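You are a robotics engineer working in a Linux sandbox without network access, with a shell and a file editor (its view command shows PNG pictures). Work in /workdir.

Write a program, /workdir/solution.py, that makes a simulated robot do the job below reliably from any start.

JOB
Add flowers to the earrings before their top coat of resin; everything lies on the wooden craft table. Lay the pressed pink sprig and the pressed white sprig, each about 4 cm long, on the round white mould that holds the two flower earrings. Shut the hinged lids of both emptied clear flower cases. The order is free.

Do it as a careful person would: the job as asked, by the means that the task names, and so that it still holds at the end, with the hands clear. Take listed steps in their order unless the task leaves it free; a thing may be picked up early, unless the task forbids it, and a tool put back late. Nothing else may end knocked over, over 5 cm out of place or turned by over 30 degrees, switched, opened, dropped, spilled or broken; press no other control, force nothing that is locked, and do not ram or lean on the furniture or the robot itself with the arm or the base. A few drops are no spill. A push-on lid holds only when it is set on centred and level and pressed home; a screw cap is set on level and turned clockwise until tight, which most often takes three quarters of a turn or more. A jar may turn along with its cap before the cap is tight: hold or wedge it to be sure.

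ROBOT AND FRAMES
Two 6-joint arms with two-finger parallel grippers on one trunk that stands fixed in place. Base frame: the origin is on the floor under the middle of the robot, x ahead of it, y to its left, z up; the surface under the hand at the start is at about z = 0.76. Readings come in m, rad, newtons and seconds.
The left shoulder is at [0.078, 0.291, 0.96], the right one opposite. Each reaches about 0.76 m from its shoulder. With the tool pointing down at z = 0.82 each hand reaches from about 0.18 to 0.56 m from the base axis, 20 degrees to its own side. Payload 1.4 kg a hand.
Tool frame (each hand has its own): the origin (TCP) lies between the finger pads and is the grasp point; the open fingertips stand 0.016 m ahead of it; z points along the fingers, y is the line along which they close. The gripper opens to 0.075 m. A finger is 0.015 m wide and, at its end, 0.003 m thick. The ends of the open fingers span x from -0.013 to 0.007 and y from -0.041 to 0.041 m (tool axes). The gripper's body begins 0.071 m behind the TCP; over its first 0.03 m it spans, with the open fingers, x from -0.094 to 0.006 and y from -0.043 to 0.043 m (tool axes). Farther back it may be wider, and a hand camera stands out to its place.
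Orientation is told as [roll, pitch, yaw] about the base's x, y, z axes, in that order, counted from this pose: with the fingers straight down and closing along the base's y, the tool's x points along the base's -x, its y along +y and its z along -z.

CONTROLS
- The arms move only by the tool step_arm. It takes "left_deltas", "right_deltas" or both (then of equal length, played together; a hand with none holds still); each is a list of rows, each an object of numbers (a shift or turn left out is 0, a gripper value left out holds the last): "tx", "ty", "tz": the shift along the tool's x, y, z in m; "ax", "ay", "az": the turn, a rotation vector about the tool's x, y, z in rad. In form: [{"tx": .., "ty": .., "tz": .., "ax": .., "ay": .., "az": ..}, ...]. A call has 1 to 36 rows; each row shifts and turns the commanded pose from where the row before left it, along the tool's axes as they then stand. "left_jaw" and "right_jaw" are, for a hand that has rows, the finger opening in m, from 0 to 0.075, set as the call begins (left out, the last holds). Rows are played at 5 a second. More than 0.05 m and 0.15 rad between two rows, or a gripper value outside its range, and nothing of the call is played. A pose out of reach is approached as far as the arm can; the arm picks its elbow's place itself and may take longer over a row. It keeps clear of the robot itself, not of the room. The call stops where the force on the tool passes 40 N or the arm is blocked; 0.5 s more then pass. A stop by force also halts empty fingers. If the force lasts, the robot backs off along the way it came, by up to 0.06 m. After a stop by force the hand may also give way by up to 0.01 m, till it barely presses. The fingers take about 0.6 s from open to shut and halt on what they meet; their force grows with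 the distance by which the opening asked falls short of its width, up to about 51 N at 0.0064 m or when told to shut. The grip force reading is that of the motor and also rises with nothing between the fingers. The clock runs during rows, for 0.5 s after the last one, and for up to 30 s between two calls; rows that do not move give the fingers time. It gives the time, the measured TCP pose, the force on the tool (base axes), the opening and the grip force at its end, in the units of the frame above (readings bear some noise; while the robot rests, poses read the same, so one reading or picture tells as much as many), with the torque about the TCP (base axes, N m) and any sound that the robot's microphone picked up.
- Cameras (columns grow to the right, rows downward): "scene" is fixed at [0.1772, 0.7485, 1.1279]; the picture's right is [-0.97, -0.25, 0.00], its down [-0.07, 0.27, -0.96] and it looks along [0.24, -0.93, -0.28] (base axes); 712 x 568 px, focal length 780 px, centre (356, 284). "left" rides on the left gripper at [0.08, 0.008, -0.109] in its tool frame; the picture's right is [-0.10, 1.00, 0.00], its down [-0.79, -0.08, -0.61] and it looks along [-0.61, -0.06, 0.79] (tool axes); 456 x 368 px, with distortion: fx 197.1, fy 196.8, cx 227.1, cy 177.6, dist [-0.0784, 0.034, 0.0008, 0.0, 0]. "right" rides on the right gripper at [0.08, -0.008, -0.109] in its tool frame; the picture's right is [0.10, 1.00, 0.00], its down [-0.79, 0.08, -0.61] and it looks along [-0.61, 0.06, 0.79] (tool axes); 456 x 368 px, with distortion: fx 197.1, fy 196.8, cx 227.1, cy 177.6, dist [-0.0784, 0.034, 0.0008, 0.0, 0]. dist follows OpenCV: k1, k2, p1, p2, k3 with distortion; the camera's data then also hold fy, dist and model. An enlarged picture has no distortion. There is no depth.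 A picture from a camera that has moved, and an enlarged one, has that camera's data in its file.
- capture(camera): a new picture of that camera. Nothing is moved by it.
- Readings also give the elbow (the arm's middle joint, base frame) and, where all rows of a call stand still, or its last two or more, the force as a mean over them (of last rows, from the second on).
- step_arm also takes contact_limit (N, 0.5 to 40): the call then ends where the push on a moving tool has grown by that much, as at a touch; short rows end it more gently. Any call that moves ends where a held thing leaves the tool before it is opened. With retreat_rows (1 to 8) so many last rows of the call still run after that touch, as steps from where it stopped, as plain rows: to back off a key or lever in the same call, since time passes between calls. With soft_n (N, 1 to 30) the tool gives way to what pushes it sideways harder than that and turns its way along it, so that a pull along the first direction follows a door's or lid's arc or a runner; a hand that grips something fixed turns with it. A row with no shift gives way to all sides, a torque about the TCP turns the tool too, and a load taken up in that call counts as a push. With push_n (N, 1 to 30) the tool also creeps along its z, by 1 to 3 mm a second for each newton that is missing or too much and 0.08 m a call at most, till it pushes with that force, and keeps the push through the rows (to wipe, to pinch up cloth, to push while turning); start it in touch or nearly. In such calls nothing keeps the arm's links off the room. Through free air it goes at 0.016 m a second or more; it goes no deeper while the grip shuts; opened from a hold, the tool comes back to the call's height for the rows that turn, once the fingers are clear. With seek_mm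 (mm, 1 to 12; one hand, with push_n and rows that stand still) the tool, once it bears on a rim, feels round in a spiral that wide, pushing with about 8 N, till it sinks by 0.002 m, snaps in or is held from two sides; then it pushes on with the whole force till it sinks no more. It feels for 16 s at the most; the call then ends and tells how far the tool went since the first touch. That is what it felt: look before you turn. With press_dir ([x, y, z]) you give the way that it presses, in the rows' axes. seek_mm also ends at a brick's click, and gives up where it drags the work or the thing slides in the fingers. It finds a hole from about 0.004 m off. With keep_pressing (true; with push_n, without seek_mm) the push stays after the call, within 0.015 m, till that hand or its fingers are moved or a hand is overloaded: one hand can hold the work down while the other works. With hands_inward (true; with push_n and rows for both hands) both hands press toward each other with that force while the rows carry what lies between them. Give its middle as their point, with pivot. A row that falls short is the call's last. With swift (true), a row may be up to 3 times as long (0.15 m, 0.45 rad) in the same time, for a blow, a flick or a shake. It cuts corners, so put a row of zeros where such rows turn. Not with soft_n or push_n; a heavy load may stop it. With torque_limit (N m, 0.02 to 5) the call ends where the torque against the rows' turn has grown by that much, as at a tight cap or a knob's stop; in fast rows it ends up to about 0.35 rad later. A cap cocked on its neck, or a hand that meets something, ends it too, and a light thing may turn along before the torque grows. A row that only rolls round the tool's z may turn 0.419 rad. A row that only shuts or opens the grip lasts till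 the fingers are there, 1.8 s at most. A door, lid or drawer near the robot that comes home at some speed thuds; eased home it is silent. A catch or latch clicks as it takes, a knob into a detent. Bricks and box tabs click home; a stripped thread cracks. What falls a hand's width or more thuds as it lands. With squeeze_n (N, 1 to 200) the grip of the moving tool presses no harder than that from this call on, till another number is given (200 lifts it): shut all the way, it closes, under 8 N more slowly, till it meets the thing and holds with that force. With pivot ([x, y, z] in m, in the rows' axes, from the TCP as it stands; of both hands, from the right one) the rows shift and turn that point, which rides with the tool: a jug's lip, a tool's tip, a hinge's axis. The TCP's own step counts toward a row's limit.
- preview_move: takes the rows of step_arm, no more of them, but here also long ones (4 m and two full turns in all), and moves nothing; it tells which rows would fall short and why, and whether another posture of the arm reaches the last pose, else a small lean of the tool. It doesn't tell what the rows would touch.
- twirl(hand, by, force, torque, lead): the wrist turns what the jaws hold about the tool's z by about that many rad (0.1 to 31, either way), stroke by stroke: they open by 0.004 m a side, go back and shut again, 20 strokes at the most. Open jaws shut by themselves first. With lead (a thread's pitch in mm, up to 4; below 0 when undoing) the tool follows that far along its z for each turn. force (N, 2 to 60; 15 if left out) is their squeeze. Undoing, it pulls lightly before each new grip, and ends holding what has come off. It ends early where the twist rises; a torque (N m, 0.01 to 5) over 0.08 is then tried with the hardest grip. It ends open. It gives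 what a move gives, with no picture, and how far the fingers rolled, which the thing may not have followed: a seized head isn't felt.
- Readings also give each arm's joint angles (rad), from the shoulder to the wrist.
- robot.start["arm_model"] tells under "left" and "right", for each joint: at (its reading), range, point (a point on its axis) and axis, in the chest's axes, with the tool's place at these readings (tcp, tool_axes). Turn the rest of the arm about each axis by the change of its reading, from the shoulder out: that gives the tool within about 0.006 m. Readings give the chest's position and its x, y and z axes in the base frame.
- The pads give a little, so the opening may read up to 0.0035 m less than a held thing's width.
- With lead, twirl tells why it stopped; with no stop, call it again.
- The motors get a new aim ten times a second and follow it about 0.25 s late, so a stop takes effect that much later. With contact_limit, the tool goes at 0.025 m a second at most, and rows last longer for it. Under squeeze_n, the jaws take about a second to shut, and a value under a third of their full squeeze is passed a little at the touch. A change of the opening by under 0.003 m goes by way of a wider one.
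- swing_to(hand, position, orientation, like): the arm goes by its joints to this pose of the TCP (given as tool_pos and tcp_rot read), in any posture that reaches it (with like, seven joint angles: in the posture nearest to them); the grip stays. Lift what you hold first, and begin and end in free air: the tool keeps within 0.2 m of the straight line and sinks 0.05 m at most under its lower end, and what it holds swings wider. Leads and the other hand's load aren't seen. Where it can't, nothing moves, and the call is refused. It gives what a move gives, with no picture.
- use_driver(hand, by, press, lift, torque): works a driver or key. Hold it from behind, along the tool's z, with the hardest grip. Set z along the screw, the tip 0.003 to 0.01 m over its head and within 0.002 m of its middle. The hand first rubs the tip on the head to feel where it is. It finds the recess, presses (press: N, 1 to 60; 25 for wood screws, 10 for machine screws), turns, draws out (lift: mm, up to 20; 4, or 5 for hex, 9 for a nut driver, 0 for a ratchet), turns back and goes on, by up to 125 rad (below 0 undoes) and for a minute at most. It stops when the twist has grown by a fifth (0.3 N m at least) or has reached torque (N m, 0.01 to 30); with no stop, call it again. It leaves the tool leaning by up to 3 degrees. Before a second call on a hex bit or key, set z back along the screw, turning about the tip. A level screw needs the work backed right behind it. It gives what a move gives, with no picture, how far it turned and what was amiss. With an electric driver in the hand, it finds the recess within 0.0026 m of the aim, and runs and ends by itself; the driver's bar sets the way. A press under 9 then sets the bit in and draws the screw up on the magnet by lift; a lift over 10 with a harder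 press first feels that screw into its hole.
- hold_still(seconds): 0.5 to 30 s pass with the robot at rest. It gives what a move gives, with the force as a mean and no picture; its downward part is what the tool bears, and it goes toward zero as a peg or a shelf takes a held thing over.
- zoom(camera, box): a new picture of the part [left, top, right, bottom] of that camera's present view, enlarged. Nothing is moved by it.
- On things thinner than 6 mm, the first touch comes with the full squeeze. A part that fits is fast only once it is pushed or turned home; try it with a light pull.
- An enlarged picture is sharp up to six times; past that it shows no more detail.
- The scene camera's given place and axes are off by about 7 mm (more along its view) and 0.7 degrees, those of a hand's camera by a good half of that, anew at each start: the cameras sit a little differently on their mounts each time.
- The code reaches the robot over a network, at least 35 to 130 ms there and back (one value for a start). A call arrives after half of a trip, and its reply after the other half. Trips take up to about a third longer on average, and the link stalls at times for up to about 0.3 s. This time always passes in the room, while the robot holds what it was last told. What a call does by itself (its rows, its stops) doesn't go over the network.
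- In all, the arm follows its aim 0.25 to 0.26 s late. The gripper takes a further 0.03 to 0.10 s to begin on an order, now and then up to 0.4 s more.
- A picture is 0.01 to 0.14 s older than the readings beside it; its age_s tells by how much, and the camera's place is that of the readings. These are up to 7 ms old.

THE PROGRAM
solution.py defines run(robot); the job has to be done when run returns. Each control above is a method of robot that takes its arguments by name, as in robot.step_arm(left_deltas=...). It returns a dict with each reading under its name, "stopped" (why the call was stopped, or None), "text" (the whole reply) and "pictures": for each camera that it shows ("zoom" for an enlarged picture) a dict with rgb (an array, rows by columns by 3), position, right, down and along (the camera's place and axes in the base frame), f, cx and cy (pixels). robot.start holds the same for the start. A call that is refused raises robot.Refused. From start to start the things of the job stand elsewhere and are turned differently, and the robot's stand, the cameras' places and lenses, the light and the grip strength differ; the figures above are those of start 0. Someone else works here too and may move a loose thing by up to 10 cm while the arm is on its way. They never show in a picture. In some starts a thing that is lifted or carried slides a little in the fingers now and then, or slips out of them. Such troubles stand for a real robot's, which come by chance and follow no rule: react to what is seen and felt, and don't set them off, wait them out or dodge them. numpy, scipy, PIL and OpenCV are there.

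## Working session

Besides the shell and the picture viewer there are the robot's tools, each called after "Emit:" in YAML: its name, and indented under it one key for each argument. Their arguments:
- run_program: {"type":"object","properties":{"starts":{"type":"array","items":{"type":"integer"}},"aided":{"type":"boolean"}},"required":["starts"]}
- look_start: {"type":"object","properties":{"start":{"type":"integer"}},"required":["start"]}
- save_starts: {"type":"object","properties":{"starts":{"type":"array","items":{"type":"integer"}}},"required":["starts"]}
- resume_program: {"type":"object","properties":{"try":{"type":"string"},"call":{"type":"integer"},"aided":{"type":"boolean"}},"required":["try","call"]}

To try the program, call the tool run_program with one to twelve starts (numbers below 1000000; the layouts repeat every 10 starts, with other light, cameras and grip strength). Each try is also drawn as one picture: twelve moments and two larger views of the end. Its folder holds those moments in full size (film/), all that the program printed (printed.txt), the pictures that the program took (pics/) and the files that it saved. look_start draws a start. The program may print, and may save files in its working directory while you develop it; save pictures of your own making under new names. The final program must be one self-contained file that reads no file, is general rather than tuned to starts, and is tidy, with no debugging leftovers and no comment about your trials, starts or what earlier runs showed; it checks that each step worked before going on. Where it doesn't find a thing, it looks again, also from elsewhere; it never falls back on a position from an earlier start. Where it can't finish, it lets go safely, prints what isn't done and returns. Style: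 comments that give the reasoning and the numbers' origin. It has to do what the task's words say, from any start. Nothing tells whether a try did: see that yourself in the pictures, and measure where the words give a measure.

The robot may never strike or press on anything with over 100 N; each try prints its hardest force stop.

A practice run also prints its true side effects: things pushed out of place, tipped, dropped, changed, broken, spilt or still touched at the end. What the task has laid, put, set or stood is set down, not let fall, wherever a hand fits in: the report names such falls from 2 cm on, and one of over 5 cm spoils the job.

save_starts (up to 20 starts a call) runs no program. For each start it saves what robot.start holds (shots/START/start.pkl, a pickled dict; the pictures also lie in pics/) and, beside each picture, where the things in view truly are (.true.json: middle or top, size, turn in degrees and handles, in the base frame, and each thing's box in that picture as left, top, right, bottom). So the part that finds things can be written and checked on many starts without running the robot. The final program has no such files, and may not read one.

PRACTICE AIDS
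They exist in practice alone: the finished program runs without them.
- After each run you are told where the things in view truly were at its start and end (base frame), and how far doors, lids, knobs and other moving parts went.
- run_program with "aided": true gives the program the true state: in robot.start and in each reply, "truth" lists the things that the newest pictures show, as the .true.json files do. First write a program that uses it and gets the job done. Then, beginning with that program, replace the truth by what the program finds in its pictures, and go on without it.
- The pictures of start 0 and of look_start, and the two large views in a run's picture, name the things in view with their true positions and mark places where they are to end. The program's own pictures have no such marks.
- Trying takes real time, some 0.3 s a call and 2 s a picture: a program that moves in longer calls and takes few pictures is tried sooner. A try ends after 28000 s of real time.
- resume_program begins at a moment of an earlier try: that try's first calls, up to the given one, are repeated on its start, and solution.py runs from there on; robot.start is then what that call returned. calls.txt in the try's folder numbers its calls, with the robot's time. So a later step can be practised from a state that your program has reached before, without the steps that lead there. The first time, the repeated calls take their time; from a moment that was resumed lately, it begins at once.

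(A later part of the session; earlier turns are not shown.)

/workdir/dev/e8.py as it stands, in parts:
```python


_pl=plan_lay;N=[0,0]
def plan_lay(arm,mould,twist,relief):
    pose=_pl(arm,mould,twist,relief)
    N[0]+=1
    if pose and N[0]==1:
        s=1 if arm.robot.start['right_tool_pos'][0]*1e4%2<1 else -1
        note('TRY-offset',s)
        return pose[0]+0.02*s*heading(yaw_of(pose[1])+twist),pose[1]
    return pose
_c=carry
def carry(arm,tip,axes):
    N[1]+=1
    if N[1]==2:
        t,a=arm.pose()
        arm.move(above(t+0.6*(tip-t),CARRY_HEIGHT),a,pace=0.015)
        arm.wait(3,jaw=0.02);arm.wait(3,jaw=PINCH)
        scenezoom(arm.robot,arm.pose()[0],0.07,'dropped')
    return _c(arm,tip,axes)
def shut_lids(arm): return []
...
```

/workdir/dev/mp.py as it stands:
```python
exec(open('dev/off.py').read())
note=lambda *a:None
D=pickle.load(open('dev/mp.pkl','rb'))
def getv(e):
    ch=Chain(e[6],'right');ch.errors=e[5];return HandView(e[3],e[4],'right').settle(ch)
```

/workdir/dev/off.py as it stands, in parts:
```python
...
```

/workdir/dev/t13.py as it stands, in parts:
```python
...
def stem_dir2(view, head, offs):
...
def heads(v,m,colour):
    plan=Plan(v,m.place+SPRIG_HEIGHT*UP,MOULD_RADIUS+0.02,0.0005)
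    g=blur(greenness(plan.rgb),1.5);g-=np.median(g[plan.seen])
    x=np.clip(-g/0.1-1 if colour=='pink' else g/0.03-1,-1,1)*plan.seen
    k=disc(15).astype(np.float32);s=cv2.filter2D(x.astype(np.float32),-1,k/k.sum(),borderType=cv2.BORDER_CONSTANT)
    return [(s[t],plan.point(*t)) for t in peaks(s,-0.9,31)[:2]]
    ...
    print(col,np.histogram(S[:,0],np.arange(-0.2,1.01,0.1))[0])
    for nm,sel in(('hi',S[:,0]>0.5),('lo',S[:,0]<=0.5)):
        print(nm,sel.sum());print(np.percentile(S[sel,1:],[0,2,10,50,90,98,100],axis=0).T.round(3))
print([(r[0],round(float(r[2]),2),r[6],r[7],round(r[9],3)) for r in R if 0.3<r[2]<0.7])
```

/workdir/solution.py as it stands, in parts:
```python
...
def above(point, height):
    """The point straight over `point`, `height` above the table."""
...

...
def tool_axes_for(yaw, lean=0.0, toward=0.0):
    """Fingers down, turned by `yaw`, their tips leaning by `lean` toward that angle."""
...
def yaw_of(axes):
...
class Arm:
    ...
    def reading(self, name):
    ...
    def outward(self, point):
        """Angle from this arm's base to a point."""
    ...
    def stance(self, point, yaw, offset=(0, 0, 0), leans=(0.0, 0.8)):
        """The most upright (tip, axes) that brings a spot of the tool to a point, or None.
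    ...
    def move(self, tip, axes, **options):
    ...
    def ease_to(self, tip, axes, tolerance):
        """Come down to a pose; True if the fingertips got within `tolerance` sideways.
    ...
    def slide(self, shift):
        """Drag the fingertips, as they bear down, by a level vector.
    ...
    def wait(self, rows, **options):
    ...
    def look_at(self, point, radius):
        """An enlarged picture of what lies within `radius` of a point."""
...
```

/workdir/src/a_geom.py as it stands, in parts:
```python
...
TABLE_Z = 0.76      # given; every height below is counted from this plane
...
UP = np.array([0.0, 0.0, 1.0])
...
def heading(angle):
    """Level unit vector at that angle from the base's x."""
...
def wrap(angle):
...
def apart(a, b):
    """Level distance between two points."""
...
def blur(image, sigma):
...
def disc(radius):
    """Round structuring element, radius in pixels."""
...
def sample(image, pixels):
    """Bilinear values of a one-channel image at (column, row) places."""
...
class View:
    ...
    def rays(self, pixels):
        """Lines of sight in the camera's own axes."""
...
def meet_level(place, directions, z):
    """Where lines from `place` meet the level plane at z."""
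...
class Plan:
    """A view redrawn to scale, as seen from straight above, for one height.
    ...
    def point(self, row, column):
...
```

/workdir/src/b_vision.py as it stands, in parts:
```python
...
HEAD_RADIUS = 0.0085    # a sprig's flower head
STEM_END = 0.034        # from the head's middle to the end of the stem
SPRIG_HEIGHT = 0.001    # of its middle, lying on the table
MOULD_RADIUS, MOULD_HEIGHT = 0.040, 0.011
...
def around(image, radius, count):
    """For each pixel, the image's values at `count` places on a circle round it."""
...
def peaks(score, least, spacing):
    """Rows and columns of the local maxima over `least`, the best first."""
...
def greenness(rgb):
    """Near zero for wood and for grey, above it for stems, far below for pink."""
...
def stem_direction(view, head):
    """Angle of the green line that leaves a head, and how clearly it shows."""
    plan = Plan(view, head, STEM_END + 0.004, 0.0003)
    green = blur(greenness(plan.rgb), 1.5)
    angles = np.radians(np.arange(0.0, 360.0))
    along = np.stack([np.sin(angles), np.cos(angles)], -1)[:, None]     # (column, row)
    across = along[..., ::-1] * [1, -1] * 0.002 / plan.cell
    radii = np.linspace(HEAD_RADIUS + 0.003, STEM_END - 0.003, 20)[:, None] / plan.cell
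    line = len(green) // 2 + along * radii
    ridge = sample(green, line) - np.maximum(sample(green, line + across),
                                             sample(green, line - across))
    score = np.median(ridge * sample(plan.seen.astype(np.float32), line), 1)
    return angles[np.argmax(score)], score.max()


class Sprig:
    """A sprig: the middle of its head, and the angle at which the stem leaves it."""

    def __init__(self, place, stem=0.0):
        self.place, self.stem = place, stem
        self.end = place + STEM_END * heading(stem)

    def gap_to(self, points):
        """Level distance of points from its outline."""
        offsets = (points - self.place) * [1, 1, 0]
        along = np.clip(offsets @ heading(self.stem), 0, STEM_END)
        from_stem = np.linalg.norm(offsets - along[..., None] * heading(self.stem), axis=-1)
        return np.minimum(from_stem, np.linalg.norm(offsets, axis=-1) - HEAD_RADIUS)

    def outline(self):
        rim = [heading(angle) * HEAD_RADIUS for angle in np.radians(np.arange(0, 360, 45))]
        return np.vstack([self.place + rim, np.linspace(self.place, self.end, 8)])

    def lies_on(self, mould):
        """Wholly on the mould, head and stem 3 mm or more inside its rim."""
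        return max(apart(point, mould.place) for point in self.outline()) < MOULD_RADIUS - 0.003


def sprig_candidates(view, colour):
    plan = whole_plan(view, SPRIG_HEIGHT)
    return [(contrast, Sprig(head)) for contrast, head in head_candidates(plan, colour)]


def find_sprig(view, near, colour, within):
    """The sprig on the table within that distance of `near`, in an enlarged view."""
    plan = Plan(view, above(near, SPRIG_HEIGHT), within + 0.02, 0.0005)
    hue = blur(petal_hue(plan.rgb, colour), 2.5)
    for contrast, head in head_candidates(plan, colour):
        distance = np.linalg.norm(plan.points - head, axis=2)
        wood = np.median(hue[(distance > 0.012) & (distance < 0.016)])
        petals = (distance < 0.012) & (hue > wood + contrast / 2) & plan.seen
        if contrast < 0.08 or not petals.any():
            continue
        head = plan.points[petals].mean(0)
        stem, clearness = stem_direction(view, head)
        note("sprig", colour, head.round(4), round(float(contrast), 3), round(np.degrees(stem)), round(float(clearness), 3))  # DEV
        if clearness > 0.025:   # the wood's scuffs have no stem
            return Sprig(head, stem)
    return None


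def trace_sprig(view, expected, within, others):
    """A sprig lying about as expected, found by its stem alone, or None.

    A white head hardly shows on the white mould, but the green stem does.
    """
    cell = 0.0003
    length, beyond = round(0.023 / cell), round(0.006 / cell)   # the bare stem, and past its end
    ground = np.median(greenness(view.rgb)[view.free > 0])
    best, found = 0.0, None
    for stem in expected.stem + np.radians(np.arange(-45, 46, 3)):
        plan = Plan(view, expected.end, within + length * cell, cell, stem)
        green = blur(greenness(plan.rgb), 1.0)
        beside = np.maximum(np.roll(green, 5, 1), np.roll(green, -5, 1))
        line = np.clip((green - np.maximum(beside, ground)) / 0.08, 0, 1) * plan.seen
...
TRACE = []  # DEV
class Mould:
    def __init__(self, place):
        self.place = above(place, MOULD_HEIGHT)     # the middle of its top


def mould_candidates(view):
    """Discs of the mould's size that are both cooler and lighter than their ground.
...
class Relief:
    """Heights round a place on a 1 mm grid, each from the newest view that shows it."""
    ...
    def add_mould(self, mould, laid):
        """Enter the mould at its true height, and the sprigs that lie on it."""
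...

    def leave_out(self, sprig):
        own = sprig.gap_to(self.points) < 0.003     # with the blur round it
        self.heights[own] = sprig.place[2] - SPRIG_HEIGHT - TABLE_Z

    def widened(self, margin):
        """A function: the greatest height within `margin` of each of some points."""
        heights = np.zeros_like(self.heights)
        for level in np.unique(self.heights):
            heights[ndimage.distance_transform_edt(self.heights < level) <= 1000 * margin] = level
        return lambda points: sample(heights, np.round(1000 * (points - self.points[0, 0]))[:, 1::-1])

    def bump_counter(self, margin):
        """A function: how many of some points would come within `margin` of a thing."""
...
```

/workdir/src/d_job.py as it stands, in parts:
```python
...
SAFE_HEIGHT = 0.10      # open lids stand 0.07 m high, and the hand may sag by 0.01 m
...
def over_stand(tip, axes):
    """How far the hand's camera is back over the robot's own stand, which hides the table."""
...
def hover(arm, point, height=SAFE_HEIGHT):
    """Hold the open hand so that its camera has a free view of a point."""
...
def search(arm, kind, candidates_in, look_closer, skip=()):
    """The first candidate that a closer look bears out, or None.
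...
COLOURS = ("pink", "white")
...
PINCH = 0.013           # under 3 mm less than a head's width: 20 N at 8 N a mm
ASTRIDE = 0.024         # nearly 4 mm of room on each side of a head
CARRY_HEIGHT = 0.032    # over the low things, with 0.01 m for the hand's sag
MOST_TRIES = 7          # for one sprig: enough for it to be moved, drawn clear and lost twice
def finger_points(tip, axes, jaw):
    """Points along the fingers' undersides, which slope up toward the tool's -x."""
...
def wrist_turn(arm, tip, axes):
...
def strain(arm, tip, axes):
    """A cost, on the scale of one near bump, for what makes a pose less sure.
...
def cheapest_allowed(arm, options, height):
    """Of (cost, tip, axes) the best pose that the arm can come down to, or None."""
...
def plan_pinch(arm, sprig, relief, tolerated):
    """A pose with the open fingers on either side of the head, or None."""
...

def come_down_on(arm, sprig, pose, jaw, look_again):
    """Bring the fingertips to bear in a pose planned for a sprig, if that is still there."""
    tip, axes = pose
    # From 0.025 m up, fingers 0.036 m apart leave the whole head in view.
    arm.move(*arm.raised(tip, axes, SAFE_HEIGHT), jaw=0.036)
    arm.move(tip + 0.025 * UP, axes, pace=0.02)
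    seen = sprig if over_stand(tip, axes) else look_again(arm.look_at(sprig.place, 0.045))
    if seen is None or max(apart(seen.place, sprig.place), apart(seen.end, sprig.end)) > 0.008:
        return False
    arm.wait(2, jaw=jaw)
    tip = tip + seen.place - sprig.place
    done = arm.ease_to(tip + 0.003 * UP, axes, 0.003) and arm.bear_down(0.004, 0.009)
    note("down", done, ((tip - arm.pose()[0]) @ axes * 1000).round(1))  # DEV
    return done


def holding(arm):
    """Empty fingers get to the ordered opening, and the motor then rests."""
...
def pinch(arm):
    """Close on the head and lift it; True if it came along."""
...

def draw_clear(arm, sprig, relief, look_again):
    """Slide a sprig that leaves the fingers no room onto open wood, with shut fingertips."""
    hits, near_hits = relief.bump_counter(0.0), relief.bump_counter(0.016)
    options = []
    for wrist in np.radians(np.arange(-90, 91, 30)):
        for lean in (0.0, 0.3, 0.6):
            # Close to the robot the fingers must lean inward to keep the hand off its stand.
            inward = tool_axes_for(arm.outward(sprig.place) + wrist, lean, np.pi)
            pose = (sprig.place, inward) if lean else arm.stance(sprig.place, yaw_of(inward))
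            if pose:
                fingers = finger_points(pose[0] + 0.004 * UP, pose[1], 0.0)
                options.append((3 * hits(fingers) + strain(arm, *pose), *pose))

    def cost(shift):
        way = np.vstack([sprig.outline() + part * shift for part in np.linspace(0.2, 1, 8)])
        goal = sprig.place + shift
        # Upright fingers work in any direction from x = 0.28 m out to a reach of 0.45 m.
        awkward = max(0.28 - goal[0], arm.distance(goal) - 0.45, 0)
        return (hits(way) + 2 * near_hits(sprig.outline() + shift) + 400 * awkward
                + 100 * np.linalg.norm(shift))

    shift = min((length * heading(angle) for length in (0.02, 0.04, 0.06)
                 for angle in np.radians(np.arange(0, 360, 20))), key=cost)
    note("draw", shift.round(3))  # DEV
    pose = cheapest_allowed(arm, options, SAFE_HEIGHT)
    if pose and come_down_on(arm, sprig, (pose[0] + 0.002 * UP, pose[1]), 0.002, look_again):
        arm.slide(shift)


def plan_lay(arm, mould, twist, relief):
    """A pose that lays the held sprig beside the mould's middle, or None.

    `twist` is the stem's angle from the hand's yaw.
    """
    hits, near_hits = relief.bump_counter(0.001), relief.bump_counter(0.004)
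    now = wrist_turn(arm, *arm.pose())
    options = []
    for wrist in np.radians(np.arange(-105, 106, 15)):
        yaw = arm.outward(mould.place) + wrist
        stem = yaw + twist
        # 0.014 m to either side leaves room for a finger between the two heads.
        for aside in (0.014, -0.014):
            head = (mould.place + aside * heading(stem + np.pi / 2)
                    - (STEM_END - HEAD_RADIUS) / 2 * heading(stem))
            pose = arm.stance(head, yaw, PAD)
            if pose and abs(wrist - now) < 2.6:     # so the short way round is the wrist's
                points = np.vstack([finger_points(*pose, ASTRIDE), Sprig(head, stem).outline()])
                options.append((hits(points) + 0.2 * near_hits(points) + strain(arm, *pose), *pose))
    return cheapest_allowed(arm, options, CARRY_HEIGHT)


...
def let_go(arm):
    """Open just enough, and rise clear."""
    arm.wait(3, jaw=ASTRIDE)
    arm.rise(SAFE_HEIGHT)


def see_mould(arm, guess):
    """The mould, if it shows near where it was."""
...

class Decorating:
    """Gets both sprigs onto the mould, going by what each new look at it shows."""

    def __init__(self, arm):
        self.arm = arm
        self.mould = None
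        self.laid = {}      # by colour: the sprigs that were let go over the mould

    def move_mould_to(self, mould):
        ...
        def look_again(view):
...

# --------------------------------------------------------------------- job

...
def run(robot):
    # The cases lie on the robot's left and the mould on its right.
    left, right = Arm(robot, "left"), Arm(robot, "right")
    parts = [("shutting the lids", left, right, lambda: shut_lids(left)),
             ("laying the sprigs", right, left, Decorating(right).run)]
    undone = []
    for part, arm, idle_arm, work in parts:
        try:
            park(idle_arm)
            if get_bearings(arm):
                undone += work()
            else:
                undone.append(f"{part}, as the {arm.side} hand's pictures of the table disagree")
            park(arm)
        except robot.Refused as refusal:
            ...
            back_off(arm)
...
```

View /workdir/pics/a.png

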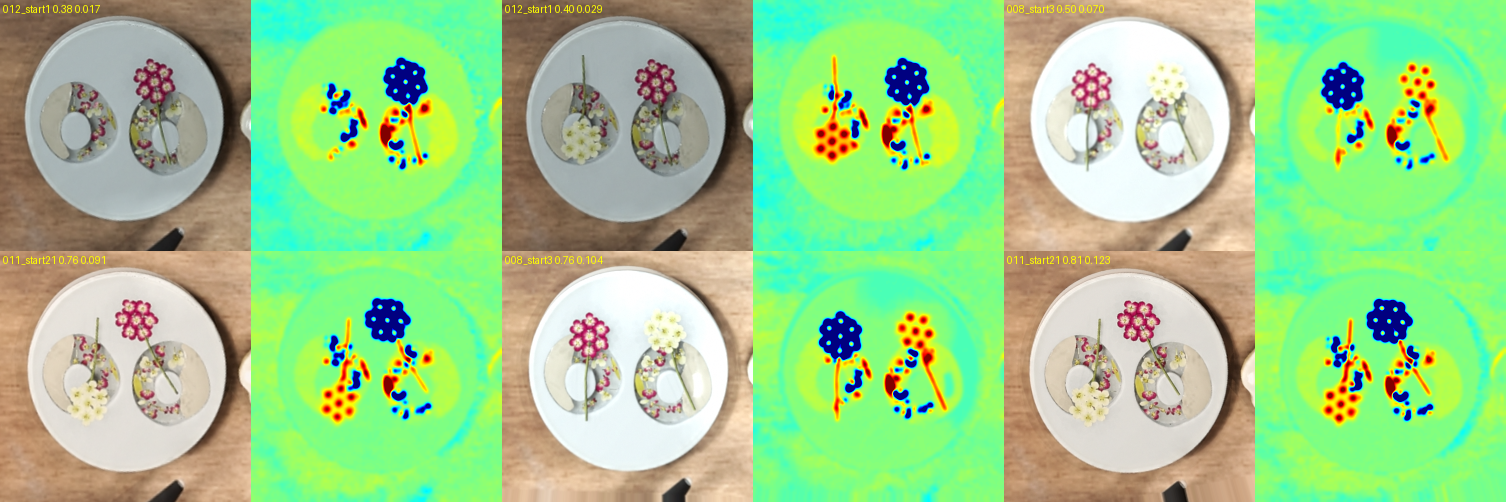

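```bash
cd /workdir && python3 - <<'EOF'
s=open('dev/t13.py').read()
s=s.replace("""    x=np.clip(-g/0.1-1 if colour=='pink' else g/0.03-1,-1,1)*plan.seen
    k=disc(15)""","""    pink=g<-0.1
    x=(pink if colour=='pink' else cv2.morphologyEx((g>0.05).astype(np.uint8),cv2.MORPH_CLOSE,disc(4))-1.0*pink)*plan.seen
    k=disc(14)""")
s=s.replace("S[:,0]>0.5","S[:,0]>0.7").replace("S[:,0]<=0.5","S[:,0]<=0.7").replace("0.3<r[2]<0.7","0.55<r[2]<0.85")
open('dev/t13.py','w').write(s)
EOF
python3 dev/t13.py
```

```text
pink [  0   0   1  31  76  76   0   0   0   2   7 189]
hi 198
[[0.03  0.039 0.051 0.08  0.117 0.134 0.152]
 [0.03  0.039 0.051 0.079 0.115 0.133 0.139]
 [0.043 0.048 0.06  0.089 0.125 0.139 0.145]]
lo 184
[[0.001 0.001 0.003 0.012 0.059 0.115 0.192]
 [0.    0.    0.001 0.003 0.037 0.075 0.103]
 [0.001 0.001 0.002 0.005 0.05  0.108 0.126]]
white [  0   0   5  23  41  31  15 117  22   8   8 112]
hi 128
[[0.006 0.02  0.049 0.086 0.125 0.157 0.165]
 [0.005 0.02  0.048 0.086 0.124 0.153 0.164]
 [0.007 0.022 0.056 0.097 0.133 0.166 0.195]]
lo 254
[[0.    0.001 0.004 0.017 0.278 0.49  0.643]
 [0.    0.    0.003 0.01  0.02  0.039 0.068]
 [0.    0.001 0.006 0.014 0.031 0.049 0.133]]
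[('white', 0.56, '008_start2', 29, 0.006), ('white', 0.61, '008_start2', 35, 0.007), ('white', 0.68, '008_start2', 37, 0.007), ('white', 0.61, '008_start2', 42, 0.007), ('white', 0.62, '008_start2', 44, 0.007), ('white', 0.78, '008_start3', 44, 0.023), ('white', 0.57, '008_start5', 29, 0.005), ('white', 0.58, '008_start5', 48, 0.008), ('white', 0.6, '008_start5', 71, 0.009), ('white', 0.55, '011_start21', 34, 0.01), ('white', 0.57, '011_start21', 36, 0.01), ('white', 0.57, '011_start21', 36, 0.01), ('white', 0.59, '011_start21', 41, 0.009), ('white', 0.6, '012_start1', 10, 0.005), ('white', 0.61, '012_start1', 17, 0.006), ('white', 0.61, '012_start1', 25, 0.006), ('white', 0.74, '012_start1', 31, 0.009), ('white', 0.72, '012_start1', 33, 0.009), ('white', 0.76, '012_start1', 38, 0.009), ('white', 0.73, '012_start1', 40, 0.01), ('white', 0.59, '012_start4', 10, 0.006), ('white', 0.6, '012_start4', 18, 0.006), ('white', 0.6, '012_start4', 25, 0.006), ('white', 0.59, '012_start4', 31, 0.006), ('white', 0.58, '012_start4', 33, 0.005), ('white', 0.61, '012_start5', 10, 0.006), ('white', 0.6, '012_start5', 18, 0.006), ('white', 0.6, '012_start5', 18, 0.006), ('white', 0.59, '012_start5', 26, 0.006), ('white', 0.59, '012_start5', 26, 0.006), ('white', 0.6, '012_start5', 34, 0.006), ('white', 0.61, '012_start5', 36, 0.006), ('white', 0.74, '012_start5', 41, 0.006), ('white', 0.71, '012_start5', 43, 0.007), ('white', 0.55, '012_start7', 18, 0.005), ('white', 0.59, '012_start7', 32, 0.006), ('white', 0.57, '012_start7', 34, 0.006), ('white', 0.56, '012_start7', 41, 0.005), ('white', 0.6, '013_start4', 10, 0.005), ('white', 0.58, '013_start4', 18, 0.006), ('white', 0.59, '013_start4', 25, 0.006), ('white', 0.59, '013_start4', 31, 0.006), ('white', 0.57, '013_start4', 33, 0.006), ('white',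 0.55, '013_start5', 10, 0.005), ('white', 0.55, '013_start5', 10, 0.006), ('white', 0.59, '013_start5', 18, 0.006), ('white', 0.56, '013_start5', 28, 0.006), ('white', 0.57, '013_start5', 34, 0.006), ('white', 0.57, '013_start5', 34, 0.006), ('white', 0.59, '013_start5', 36, 0.005), ('white', 0.62, '013_start5', 41, 0.006), ('white', 0.61, '013_start5', 43, 0.006), ('white', 0.56, '013_start7', 10, 0.005), ('white', 0.56, '013_start7', 10, 0.006), ('white', 0.58, '013_start7', 18, 0.006), ('white', 0.55, '013_start7', 34, 0.006), ('white', 0.56, '014_start0', 10, 0.006), ('white', 0.57, '014_start0', 16, 0.006), ('white', 0.56, '014_start0', 23, 0.006), ('white', 0.84, '014_start0', 25, 0.058), ('white', 0.58, '014_start0', 27, 0.006), ('white', 0.78, '014_start0', 29, 0.058), ('white', 0.56, '014_start0', 42, 0.005), ('pink', 0.71, '014_start0', 99, 0.037), ('pink', 0.74, '014_start0', 101, 0.042), ('pink', 0.84, '014_start0', 103, 0.042), ('pink', 0.84, '014_start0', 103, 0.042), ('pink', 0.8, '014_start0', 154, 0.042), ('pink', 0.8, '014_start0', 154, 0.041), ('white', 0.61, '014_start2', 10, 0.006), ('white', 0.61, '014_start2', 10, 0.006), ('white', 0.62, '014_start2', 15, 0.006), ('white', 0.58, '014_start2', 23, 0.005), ('white', 0.59, '014_start2', 30, 0.006), ('white', 0.57, '014_start2', 34, 0.006), ('white', 0.59, '014_start2', 36, 0.005), ('white', 0.61, '014_start2', 41, 0.006), ('white', 0.58, '014_start2', 96, 0.006), ('white', 0.56, '014_start3', 25, 0.006), ('white', 0.59, '014_start5', 10, 0.006), ('white', 0.59, '014_start5', 16, 0.006), ('white', 0.62, '014_start5', 18, 0.006), ('white', 0.6, '014_start5', 23, 0.005), ('white', 0.61, '014_start5', 30, 0.006), ('white', 0.6, '014_start5', 71, 0.006), ('white', 0.62, '014_start5', 73, 0.006)]
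```

```bash
cd /workdir && cat > dev/t15.py <<'EOF'
exec(open('dev/t13.py').read().split('R=[]')[0])
P=[]
for e in D:
    if e[2] not in('inspect','see_mould') or e[4]['right_width']<0.05: continue
    v=getv(e);c=mould_candidates(v)
    if not c: continue
    plan=Plan(v,c[0][1].place+SPRIG_HEIGHT*UP,MOULD_RADIUS+0.02,0.0004)
    P.append((e,v,c[0][1],plan))
for rad,dil,s1,s2 in((13,2,2,5),(14,2,2,5),(15,2,2,5),(14,3,2,5),(14,1,2,5)):
    R=[]
    for e,v,m,plan in P:
        g=greenness(plan.rgb);eyes=cv2.dilate(blur(g,s1)-blur(g,s2),disc(dil))*plan.seen
        g=blur(g,2);g-=np.median(g[plan.seen]);k=disc(17).astype(np.float32)
        pink=cv2.filter2D((g<-0.1).astype(np.float32),-1,k/k.sum())
        s=np.minimum(eyes,around(eyes,rad,36).reshape(6,6,*eyes.shape).min(0).max(0))
        for col,ok in(('pink',pink>0.6),('white',pink<0.06)):
            for t in peaks(blur(s*ok,0.7),0.0005,31)[:2]: R.append((col,s[t],e[0],e[1],apart(plan.point(*t),m.place)))
    print(rad,dil,s1,s2)
    print(' pink',np.histogram([r[1] for r in R if r[0]=='pink'],np.arange(0,0.4,0.02))[0])
    print(' white',np.histogram([r[1] for r in R if r[0]=='white'],np.arange(0,0.08,0.004))[0])
EOF
python3 dev/t15.py
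```

```text
13 2 2 5
 pink [ 0  0  2  3  2  0  1  3  0  2  2  7  3  8 12 15 13 24  3]
 white [50 63  5 19 52 41 30 11  9  5  2  1  0  0  3 11 15 14 25]
14 2 2 5
 pink [ 0  0  5  1  2  1  0  2  0  2  2  7  3  8 12 15 13 23  4]
 white [44 81 29 52 43 16  6  4  3  8  2  0  0  3  2 13 14 13 23]
15 2 2 5
 pink [ 0  0  5  2  2  1  0  3  0  1  2  7  3  9 13 14 16 20  2]
 white [ 43 103  40  50  24   8   4   8   3   4   1   1   4   0   3  11  14  12  23]
14 3 2 5
 pink [ 0  0  2  2  2  1  0  3  1  2  2  7  3  7 13 15 13 23  4]
 white [ 1 98 14 12 30 43 43 20  6  4  7  1  5  3  3 11 15 15 24]
14 1 2 5
 pink [ 0  1  5  3  0  0  1  2  0  1  3  7  4  6 12 17 16 20  2]
 white [118  58  66  20  16   6   1   3   1   1   0   1   2   2   2  12  15  11  23]
```

```bash
cd /workdir && cat > dev/t16.py <<'EOF'
exec(open('dev/t15.py').read().split('for rad,dil')[0])
R=[]
for e,v,m,plan in P:
    g=greenness(plan.rgb);g-=np.median(g[plan.seen]);k=disc(17).astype(np.float32)
    pink=cv2.filter2D((blur(g,2)<-0.1).astype(np.float32),-1,k/k.sum())
    for col in('pink','white'):
        h=g if col=='pink' else np.maximum(blur(g,1),0)
        eyes=cv2.dilate(blur(h,2)-blur(h,5),disc(2))*plan.seen
        s=np.minimum(eyes,around(eyes,14,36).reshape(6,6,*eyes.shape).min(0).max(0))
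        s=blur(s*((pink>0.6) if col=='pink' else (pink<0.06)),0.7)
        for t in peaks(s,0.004,31)[:2]:
            p=plan.point(*t);R.append((col,s[t],stem_dir2(v,p,[-.5,0,.5])[1],stem_dir2(v,p,[0.])[1],e[0],e[1],apart(p,m.place)))
for col in('pink','white'):
    S=np.array([r[1:4] for r in R if r[0]==col])
    for j in(1,2): print(col,j);print(np.histogram2d(S[:,0],S[:,j],[[0,.01,.02,.025,.03,.035,.04,.05,1],[-1,.01,.02,.03,.04,.05,1]])[0].astype(int))
print([(r[0],np.round(r[1:4],3),r[4],r[5],round(r[6],3)) for r in R if 0.02<r[1]<0.045 and r[3]>0.02])
EOF
python3 dev/t16.py
```

```text
pink 1
[[  0   0   0   0   0   0]
 [  0   0   0   0   0   0]
 [  0   0   0   0   0   0]
 [  0   0   0   0   0   0]
 [  0   0   0   0   0   0]
 [  0   0   0   0   0   0]
 [  0   0   0   0   0   1]
 [  0   0   0   0   6 137]]
pink 2
[[  0   0   0   0   0   0]
 [  0   0   0   0   0   0]
 [  0   0   0   0   0   0]
 [  0   0   0   0   0   0]
 [  0   0   0   0   0   0]
 [  0   0   0   0   0   0]
 [  0   0   0   0   0   1]
 [  0   0   0   3   8 132]]
white 1
[[ 8  7  3  0  0  0]
 [ 1  2  0  0  0  0]
 [ 0  1  0  0  0  1]
 [ 0  0  0  0  0  0]
 [ 0  0  0  0  0  0]
 [ 0  0  0  0  0  0]
 [ 0  0  0  0  0  5]
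 [ 0  0  0  0  2 86]]
white 2
[[12  3  3  0  0  0]
 [ 2  1  0  0  0  0]
 [ 1  0  0  0  0  1]
 [ 0  0  0  0  0  0]
 [ 0  0  0  0  0  0]
 [ 0  0  0  0  0  0]
 [ 0  0  0  0  0  5]
 [ 0  0  0  1  5 82]]
[('white', array([0.045, 0.108, 0.101], dtype=float32), '014_start0', 25, 0.057), ('white', array([0.02 , 0.107, 0.097], dtype=float32), '014_start0', 29, 0.058), ('pink', array([0.044, 0.062, 0.058], dtype=float32), '014_start0', 101, 0.044)]
```

```bash
cd /workdir && cp -r src src_v11 && python3 - <<'EOF'
p='src/b_vision.py'; s=open(p).read()
i=s.index("def find_sprig(view, near, colour, within):"); j=s.index("class Mould:")
old=s[i:j]
open('dev/oldfind.py','w').write(old.replace('def find_sprig','def old_find'))
new='''def find_sprig(view, near, colour, within):
    """The sprig within that distance of `near`, and at its height, in an enlarged view.

    A head is a rosette of seven florets 5.6 mm apart, each with an eye that is
    greener than its petals. That shows on the wood and on the white mould alike,
    and the loose flowers in the earrings form no such figure.
    """
    plan = Plan(view, near, within + 0.012, 0.0004)
    if not plan.seen.any():
        return None
    green = blur(greenness(plan.rgb), 1.0)
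    green -= np.median(green[plan.seen])
    head = disc(0.8 * HEAD_RADIUS / plan.cell)
    pink_share = cv2.filter2D(np.float32(green < -0.1), -1, head / head.sum())
    if colour == "white":
        green = np.maximum(green, 0)    # or every gap between pink specks would be an eye
    eyes = cv2.dilate(blur(green, 2) - blur(green, 5), disc(2)) * plan.seen
    ring = around(eyes, 0.0056 / plan.cell, 36).reshape(6, 6, *eyes.shape)
    rosette = np.minimum(eyes, ring.min(0).max(0))      # its weakest eye, at its best turn
    rosette = blur(rosette * (pink_share > 0.6 if colour == "pink" else pink_share < 0.06), 1.5)
    for top in peaks(rosette, 0.012, 31):
        place = plan.point(*top)
        stem, clearness = stem_direction(view, place)
        note("sprig", colour, place.round(4), round(float(rosette[top]), 3), round(np.degrees(stem)), round(float(clearness), 3))  # DEV
        # A sprig scores 0.03 or more on each; the earrings 0.04 at most on both together.
        if apart(place, near) < within and min(rosette[top], 0.04) + clearness > 0.05:
            return Sprig(place, stem)
    return None


'''
s=s[:i]+new+s[j:]
old='''    ridge = sample(green, line) - np.maximum(sample(green, line + across),
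                                             sample(green, line - across))
'''
new='''    beside = np.maximum(sample(green, line + across), sample(green, line - across))
    ridge = sample(green, line) - np.maximum(beside, np.median(green))
'''
assert old in s; s=s.replace(old,new)
open(p,'w').write(s)
EOF
cat > dev/t17.py <<'EOF'
exec(open('dev/mp.py').read());exec(open('dev/oldfind.py').read())
N=[]
def note(*a): N.append(a)
R=[];X=[]
for e in D:
    if e[2] not in('look_closer','come_down_on'): continue
    v=getv(e)
    c=meet_level(v.place,v.rays([[v.rgb.shape[1]/2,v.rgb.shape[0]/2]])[0]@v.axes.T,TABLE_Z+0.001)
    for col in('pink','white'):
        o=old_find(v,c,col,0.02);N.clear();n=find_sprig(v,c,col,0.025)
        if o and n: R.append((col=='pink',e[2]=='look_closer',*((n.place-o.place)@np.c_[heading(o.stem),heading(o.stem+np.pi/2)]*1000),np.degrees(wrap(n.stem-o.stem)),N[-1][3],N[-1][5]))
        elif o or n: X.append((e[0],e[1],col,'old' if o else 'new',[(a[3],a[5]) for a in N]))
R=np.array(R)
for a in(0,1):
    for b in(0,1):
        S=R[(R[:,0]==a)&(R[:,1]==b),2:];print(a,b,len(S),'mean',S.mean(0).round(3),'min',S.min(0).round(3),'max',S.max(0).round(3))
for x in X: print(x)
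M={}
for e in D:
    if e[2] not in('inspect','see_mould') or e[4]['right_width']<0.05: continue
    v=getv(e);c=mould_candidates(v)
    if not c: continue
    t=''
    for col in('pink','white'):
        N.clear();n=find_sprig(v,c[0][1].place+SPRIG_HEIGHT*UP,col,0.065)
        if n: t+=col[0].upper() if apart(n.place,c[0][1].place)<0.04 else col[0]
        if len(N)>bool(n): t+='?'
    M.setdefault(e[0],[]).append(t or '-')
for k in M: print(k,' '.join(M[k]))
EOF
python3 dev/t17.py
```

```text
0 0 30 mean [-0.187  0.063 -0.233  0.066  0.156] min [-0.537 -0.622 -2.     0.046  0.103] max [0.406 0.556 2.    0.077 0.181]
0 1 38 mean [-0.109  0.072 -0.421  0.057  0.142] min [-0.434 -0.276 -2.     0.045  0.096] max [0.255 0.499 1.    0.071 0.17 ]
1 0 38 mean [ 0.177 -0.079  0.184  0.305  0.151] min [-0.729 -0.788 -1.     0.056  0.106] max [1.624 0.214 2.    0.365 0.196]
1 1 37 mean [ 0.247 -0.052  0.297  0.268  0.136] min [-0.108 -0.91  -1.     0.052  0.085] max [1.768 0.398 3.    0.322 0.169]
('008_start3', 45, 'pink', 'new', [(0.284, 0.102)])
('008_start4', 44, 'pink', 'new', [(0.381, 0.127)])
('008_start6', 72, 'white', 'new', [(0.051, 0.116)])
('012_start4', 34, 'white', 'old', [])
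('013_start4', 27, 'pink', 'old', [(0.295, 0.141)])
('013_start7', 35, 'white', 'old', [])
('014_start0', 55, 'white', 'new', [(0.056, 0.082)])
('014_start0', 57, 'white', 'new', [(0.062, 0.117)])
('014_start0', 61, 'white', 'new', [(0.062, 0.139)])
('014_start0', 98, 'white', 'new', [(0.062, 0.124)])
('014_start2', 33, 'white', 'new', [(0.07, 0.127)])
('014_start2', 50, 'white', 'new', [(0.063, 0.146)])
('014_start2', 58, 'white', 'new', [(0.06, 0.136)])
('014_start3', 26, 'pink', 'new', [(0.296, 0.111)])
('014_start5', 26, 'white', 'new', [(0.072, 0.145)])
('014_start5', 37, 'pink', 'old', [(0.345, 0.127)])
('014_start5', 37, 'white', 'old', [])
008_start2 - P P PW PW
008_start3 - P P PW PW PW PW PW PW
008_start4 - P P P P P P P P P P P P
008_start5 - P P PW PW PW PW PW PW
008_start6 - P P PW PW PW PW PW PW PW PW
008_start9 - P P P P PW PW
011_start20 - P P PW PW
011_start21 - P P PW PW
011_start24 - P P PW PW
011_start25 - P P PW PW
011_start27 - P P PW PW
011_start28 - - W W PW PW
012_start1 - - - P P PW PW
012_start4 - - - P P PW PW
012_start5 - - - P P PW PW
012_start7 - - - P P PW PW
013_start4 - - - P P PW PW
013_start5 - - - P P PW PW
013_start7 - - - P P PW PW
014_start0 - P P Pw Pw Pw P Pw Pw PW PW PW PW PW PW PW PW PW PW PW pW pW PW pw pw pw pw
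014_start2 - - W W W W W W PW PW PW PW
014_start3 - P P P P P P PW PW
014_start5 - P P PW PW Pw Pw Pw Pw
```

```bash
cd /workdir && python3 - <<'EOF'
p='src/b_vision.py'; s=open(p).read()
i=s.index("    def lies_on(self, mould):"); j=s.index("def sprig_candidates")
s=s[:i]+'''    def lies_on(self, mould):
        """Head inside the rim and middle 12 mm inside it: then it cannot tip off."""
        return (apart(self.place, mould.place) < MOULD_RADIUS
                and apart(self.middle, mould.place) < MOULD_RADIUS - 0.012)


'''+s[j:]
s=s.replace('''        self.end = place + STEM_END * heading(stem)
''','''        self.middle = place + HEAD_TO_MIDDLE * heading(stem)
        self.end = place + STEM_END * heading(stem)
''')
s=s.replace('''SPRIG_HEIGHT = 0.001 ''','''HEAD_TO_MIDDLE = (STEM_END - HEAD_RADIUS) / 2
SPRIG_HEIGHT = 0.001 ''')
old=s[s.index("    def leave_out(self, sprig):"):s.index("    def widened(self, margin):")]
s=s.replace(old,'''    def leave_out(self, sprig):
        self.heights[sprig.gap_to(self.points) < 0.003] = 0     # with the blur round it

''')
open(p,'w').write(s)

p='src/d_job.py'; s=open(p).read()
s=s.replace("def come_down_on(arm, sprig, pose, jaw, look_again):","def come_down_on(arm, sprig, pose, jaw):")
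s=s.replace("""    seen = sprig if over_stand(tip, axes) else look_again(arm.look_at(sprig.place, 0.045))
""","""    seen = sprig
    if not over_stand(tip, axes):
        seen = find_sprig(arm.look_at(sprig.place, 0.045), sprig.place, sprig.colour, 0.012)
""")
i=s.index("def draw_clear("); j=s.index("def plan_lay(")
s=s[:i]+'''def drag(arm, sprig, spots, shift, relief):
    """Slide a sprig along under shut fingertips, set on the roomiest of some spots of it."""
    hits = relief.bump_counter(0.001)
    options = []
    for spot in np.add(spots, 0.002 * UP):
        for yaw in arm.outward(spot) + np.radians(np.arange(-90, 91, 30)):
            # The stem gives less hold than the head, and none if it lies between the fingers.
            doubt = (apart(spot, sprig.place) > HEAD_RADIUS) * (1 + 4 * abs(np.cos(yaw - sprig.stem)))
            # Close to the robot the fingers must lean inward to keep the hand off its stand.
            inward = [(spot, tool_axes_for(yaw, lean, np.pi)) for lean in (0.3, 0.6)]
            for pose in filter(None, [arm.stance(spot, yaw), *inward]):
                cost = 3 * hits(finger_points(*pose, 0.0)) + doubt + strain(arm, *pose)
                options.append((cost, *pose))
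    pose = cheapest_allowed(arm, options, SAFE_HEIGHT)
    if pose and come_down_on(arm, sprig, pose, 0.002):
        # Fingertips that have slipped down past the mould's rim would shove the mould.
        if arm.pose()[0][2] > sprig.place[2] - 0.003:
            arm.slide(shift)


def draw_clear(arm, sprig, relief):
    """Slide a sprig that leaves the fingers no room onto open wood."""
    hits, near_hits = relief.bump_counter(0.0), relief.bump_counter(0.016)

    def cost(shift):
        way = np.vstack([sprig.outline() + part * shift for part in np.linspace(0.2, 1, 8)])
        goal = sprig.place + shift
        # Upright fingers work in any direction from x = 0.28 m out to a reach of 0.45 m.
        awkward = max(0.28 - goal[0], arm.distance(goal) - 0.45, 0)
        return (hits(way) + 2 * near_hits(sprig.outline() + shift) + 400 * awkward
                + 100 * np.linalg.norm(shift))

    shift = min((length * heading(angle) for length in (0.02, 0.04, 0.06)
                 for angle in np.radians(np.arange(0, 360, 20))), key=cost)
    note("draw", shift.round(3))  # DEV
    drag(arm, sprig, [sprig.place, sprig.end - 0.008 * heading(sprig.stem)], shift, relief)


def draw_in(arm, sprig, mould, relief):
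    """Slide a sprig that lies on the mould's rim to 0.016 m from its middle.

    It is not pinched there: fingers that close on the mould catch in its hollows and lift it.
    """
    distance = apart(mould.place, sprig.middle)
    way = (mould.place - sprig.middle) * [1, 1, 0] / distance
    note("draw in", (way * distance).round(3))  # DEV
    drag(arm, sprig, [sprig.place + 0.003 * way], (distance - 0.016) * way, relief)


'''+s[j:]
s=s.replace('''            head = (mould.place + aside * heading(stem + np.pi / 2)
                    - (STEM_END - HEAD_RADIUS) / 2 * heading(stem))
''','''            head = mould.place + aside * heading(stem + np.pi / 2) - HEAD_TO_MIDDLE * heading(stem)
''')
i=s.index("class Decorating:"); j=s.index("# --------------------------------------------------------------------- job")
s=s[:i]+'''def inspect_mould(arm):
    """The mould, or None, and by colour the sprigs that lie on it or lean on it."""
    def look_closer(guess):
        hover(arm, guess.place)
        return see_mould(arm, guess)

    mould = search(arm, "mould", mould_candidates, look_closer)
    if mould is None:
        return None, {}
    view = arm.look_at(mould.place, 0.06)
    found = [find_sprig(view, mould.place + SPRIG_HEIGHT * UP, colour, 0.06) for colour in COLOURS]
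    return mould, {sprig.colour: sprig for sprig in found if sprig}


def find_on_table(arm, colour, hint):
    def look_closer(guess):
        place = above(guess.place, SPRIG_HEIGHT)
        hover(arm, place)
        return find_sprig(arm.look_at(place, 0.055), place, colour, 0.025)

    return (hint and look_closer(hint)
            or search(arm, colour, lambda view: sprig_candidates(view, colour), look_closer))


def fetch(arm, sprig, relief, tries):
    """Pick a sprig up, or first make room round it; True if it is in the fingers."""
    # A scuff in the wood can pass for a thing, so each try minds bumps less.
    pose = plan_pinch(arm, sprig, relief, tolerated=tries)
    if pose is None:
        draw_clear(arm, sprig, relief)
        return False
    return come_down_on(arm, sprig, pose, ASTRIDE) and pinch(arm)


def deliver(arm, sprig, mould, relief):
    """Take the held sprig down onto the mould, or back to its place if that fails."""
    home = sprig.place - SPRIG_HEIGHT * UP, arm.pose()[1]
    pose = plan_lay(arm, mould, sprig.stem - yaw_of(home[1]), relief)
    if pose and carry(arm, *pose) and (seen := see_mould(arm, mould)):
        pose = pose[0] + seen.place - mould.place, pose[1]
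    elif holding(arm):
        pose = home
        carry(arm, *pose)
    if holding(arm):
        arm.ease_to(pose[0] + 0.001 * UP, pose[1], 0.006)     # all but touching
    pose and note("release", holding(arm), ((arm.pose()[0] - pose[0]) * 1000).round(1))  # DEV


def lay_sprigs(arm):
    """Get both sprigs onto the mould; returns what is left undone.

    Each round goes only by a new look at the mould, so a sprig that was moved,
    missed or lost on the way is simply still wanting.
    """
    tries = dict.fromkeys(COLOURS, 0)
    while True:
        mould, near = inspect_mould(arm)
        if mould is None:
            return ["the round white mould was not found"]
        # A head whose middle is up to 2 mm past the rim can still be pressed flat on it.
        on_top = {colour: sprig for colour, sprig in near.items()
                  if apart(sprig.place, mould.place) < MOULD_RADIUS + 0.002}
        wanting = [colour for colour in COLOURS
                   if not (colour in on_top and on_top[colour].lies_on(mould))]
        colour = min(wanting, key=tries.get, default=None)
        if colour is None or tries[colour] >= MOST_TRIES:
            return [f"the {colour} sprig is not seen lying on the mould" for colour in wanting]
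        note("TRY", colour, tries[colour], colour in on_top)  # DEV
        on_rim = on_top.pop(colour, None)
        sprig = on_rim or find_on_table(arm, colour, near.get(colour))
        if sprig is None:
            tries[colour] = MOST_TRIES
            continue
        round_sprig, round_mould = (Relief(arm.views, thing.place, 0.12) for thing in (sprig, mould))
        for relief in (round_sprig, round_mould):
            relief.leave_out(sprig)
            relief.add_mould(mould, on_top.values())
        if on_rim:
            draw_in(arm, sprig, mould, round_sprig)
        elif fetch(arm, sprig, round_sprig, tries[colour]):
            deliver(arm, sprig, mould, round_mould)
        let_go(arm)
        tries[colour] += 1


'''+s[j:]
s=s.replace('''    parts = [("shutting the lids", left, right, lambda: shut_lids(left)),
             ("laying the sprigs", right, left, Decorating(right).run)]
''','''    parts = [("shutting the lids", left, right, shut_lids),
             ("laying the sprigs", right, left, lay_sprigs)]
''').replace("undone += work()\n","undone += work(arm)\n")
s=s.replace("Sprig(head, stem).outline()","Sprig(None, head, stem).outline()")
s=s.replace('''    """Open just enough, and rise clear."""
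    arm.wait(3, jaw=ASTRIDE)
''','''    """Open a pinch just enough, and rise clear."""
    if arm.reading("width") > PINCH / 2:    # shut fingertips only rest on a thing
        arm.wait(3, jaw=ASTRIDE)
''')
open(p,'w').write(s)
p='src/b_vision.py'; s=open(p).read()
s=s.replace('''    def __init__(self, place, stem=0.0):
        self.place, self.stem = place, stem
''','''    def __init__(self, colour, place, stem=0.0):
        self.colour, self.place, self.stem = colour, place, stem
''').replace("Sprig(head))","Sprig(colour, head))").replace("return Sprig(place, stem)","return Sprig(colour, place, stem)")
s=s.replace('"""A sprig: the middle of its head,','"""A sprig: its colour, the middle of its head,')
open(p,'w').write(s)
s=open('dev/e8.py').read()
s=s.replace("""        s=1 if arm.robot.start['right_tool_pos'][0]*1e4%2<1 else -1
        note('TRY-offset',s)
        return pose[0]+0.02*s*heading(yaw_of(pose[1])+twist),pose[1]""","""        rng=np.random.default_rng(int(arm.robot.start['right_tool_pos'][0]*1e4))
        r,a=rng.uniform(0.028,0.05),rng.uniform(-np.pi,np.pi)
        note('TRY-offset',round(r,3),round(np.degrees(a)))
        p=mould.place+r*heading(np.pi+rng.uniform(-0.6,0.9))
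        return arm.stance(p,yaw_of(pose[1])+(0.8 if wrist_turn(arm,*pose)<0 else -0.8)*abs(a)/2)""")
s=s.replace("""    if N[1]==2:
        t,a=arm.pose()
        arm.move(above(t+0.6*(tip-t),CARRY_HEIGHT),a,pace=0.015)""","""    if N[1]==2:
        t,a=arm.pose()
        arm.move(above(tip+0.04*(t-tip)/apart(t,tip),CARRY_HEIGHT),a,pace=0.015)""")
open('dev/e8.py','w').write(s)
EOF
grep -n "Sprig(" src/*.py; cat src/[abcd]_*.py dev/e8.py dev/devlog.py > solution.py && python3 -m py_compile solution.py; python3 -m pyflakes solution.py 2>&1 | head
```

```text
src/b_vision.py:106:    return [(contrast, Sprig(colour, head)) for contrast, head in head_candidates(plan, colour)]
src/b_vision.py:135:            return Sprig(colour, place, stem)
src/d_job.py:338:                points = np.vstack([finger_points(*pose, ASTRIDE), Sprig(None, head, stem).outline()])
python3.13: No module named pyflakes
```

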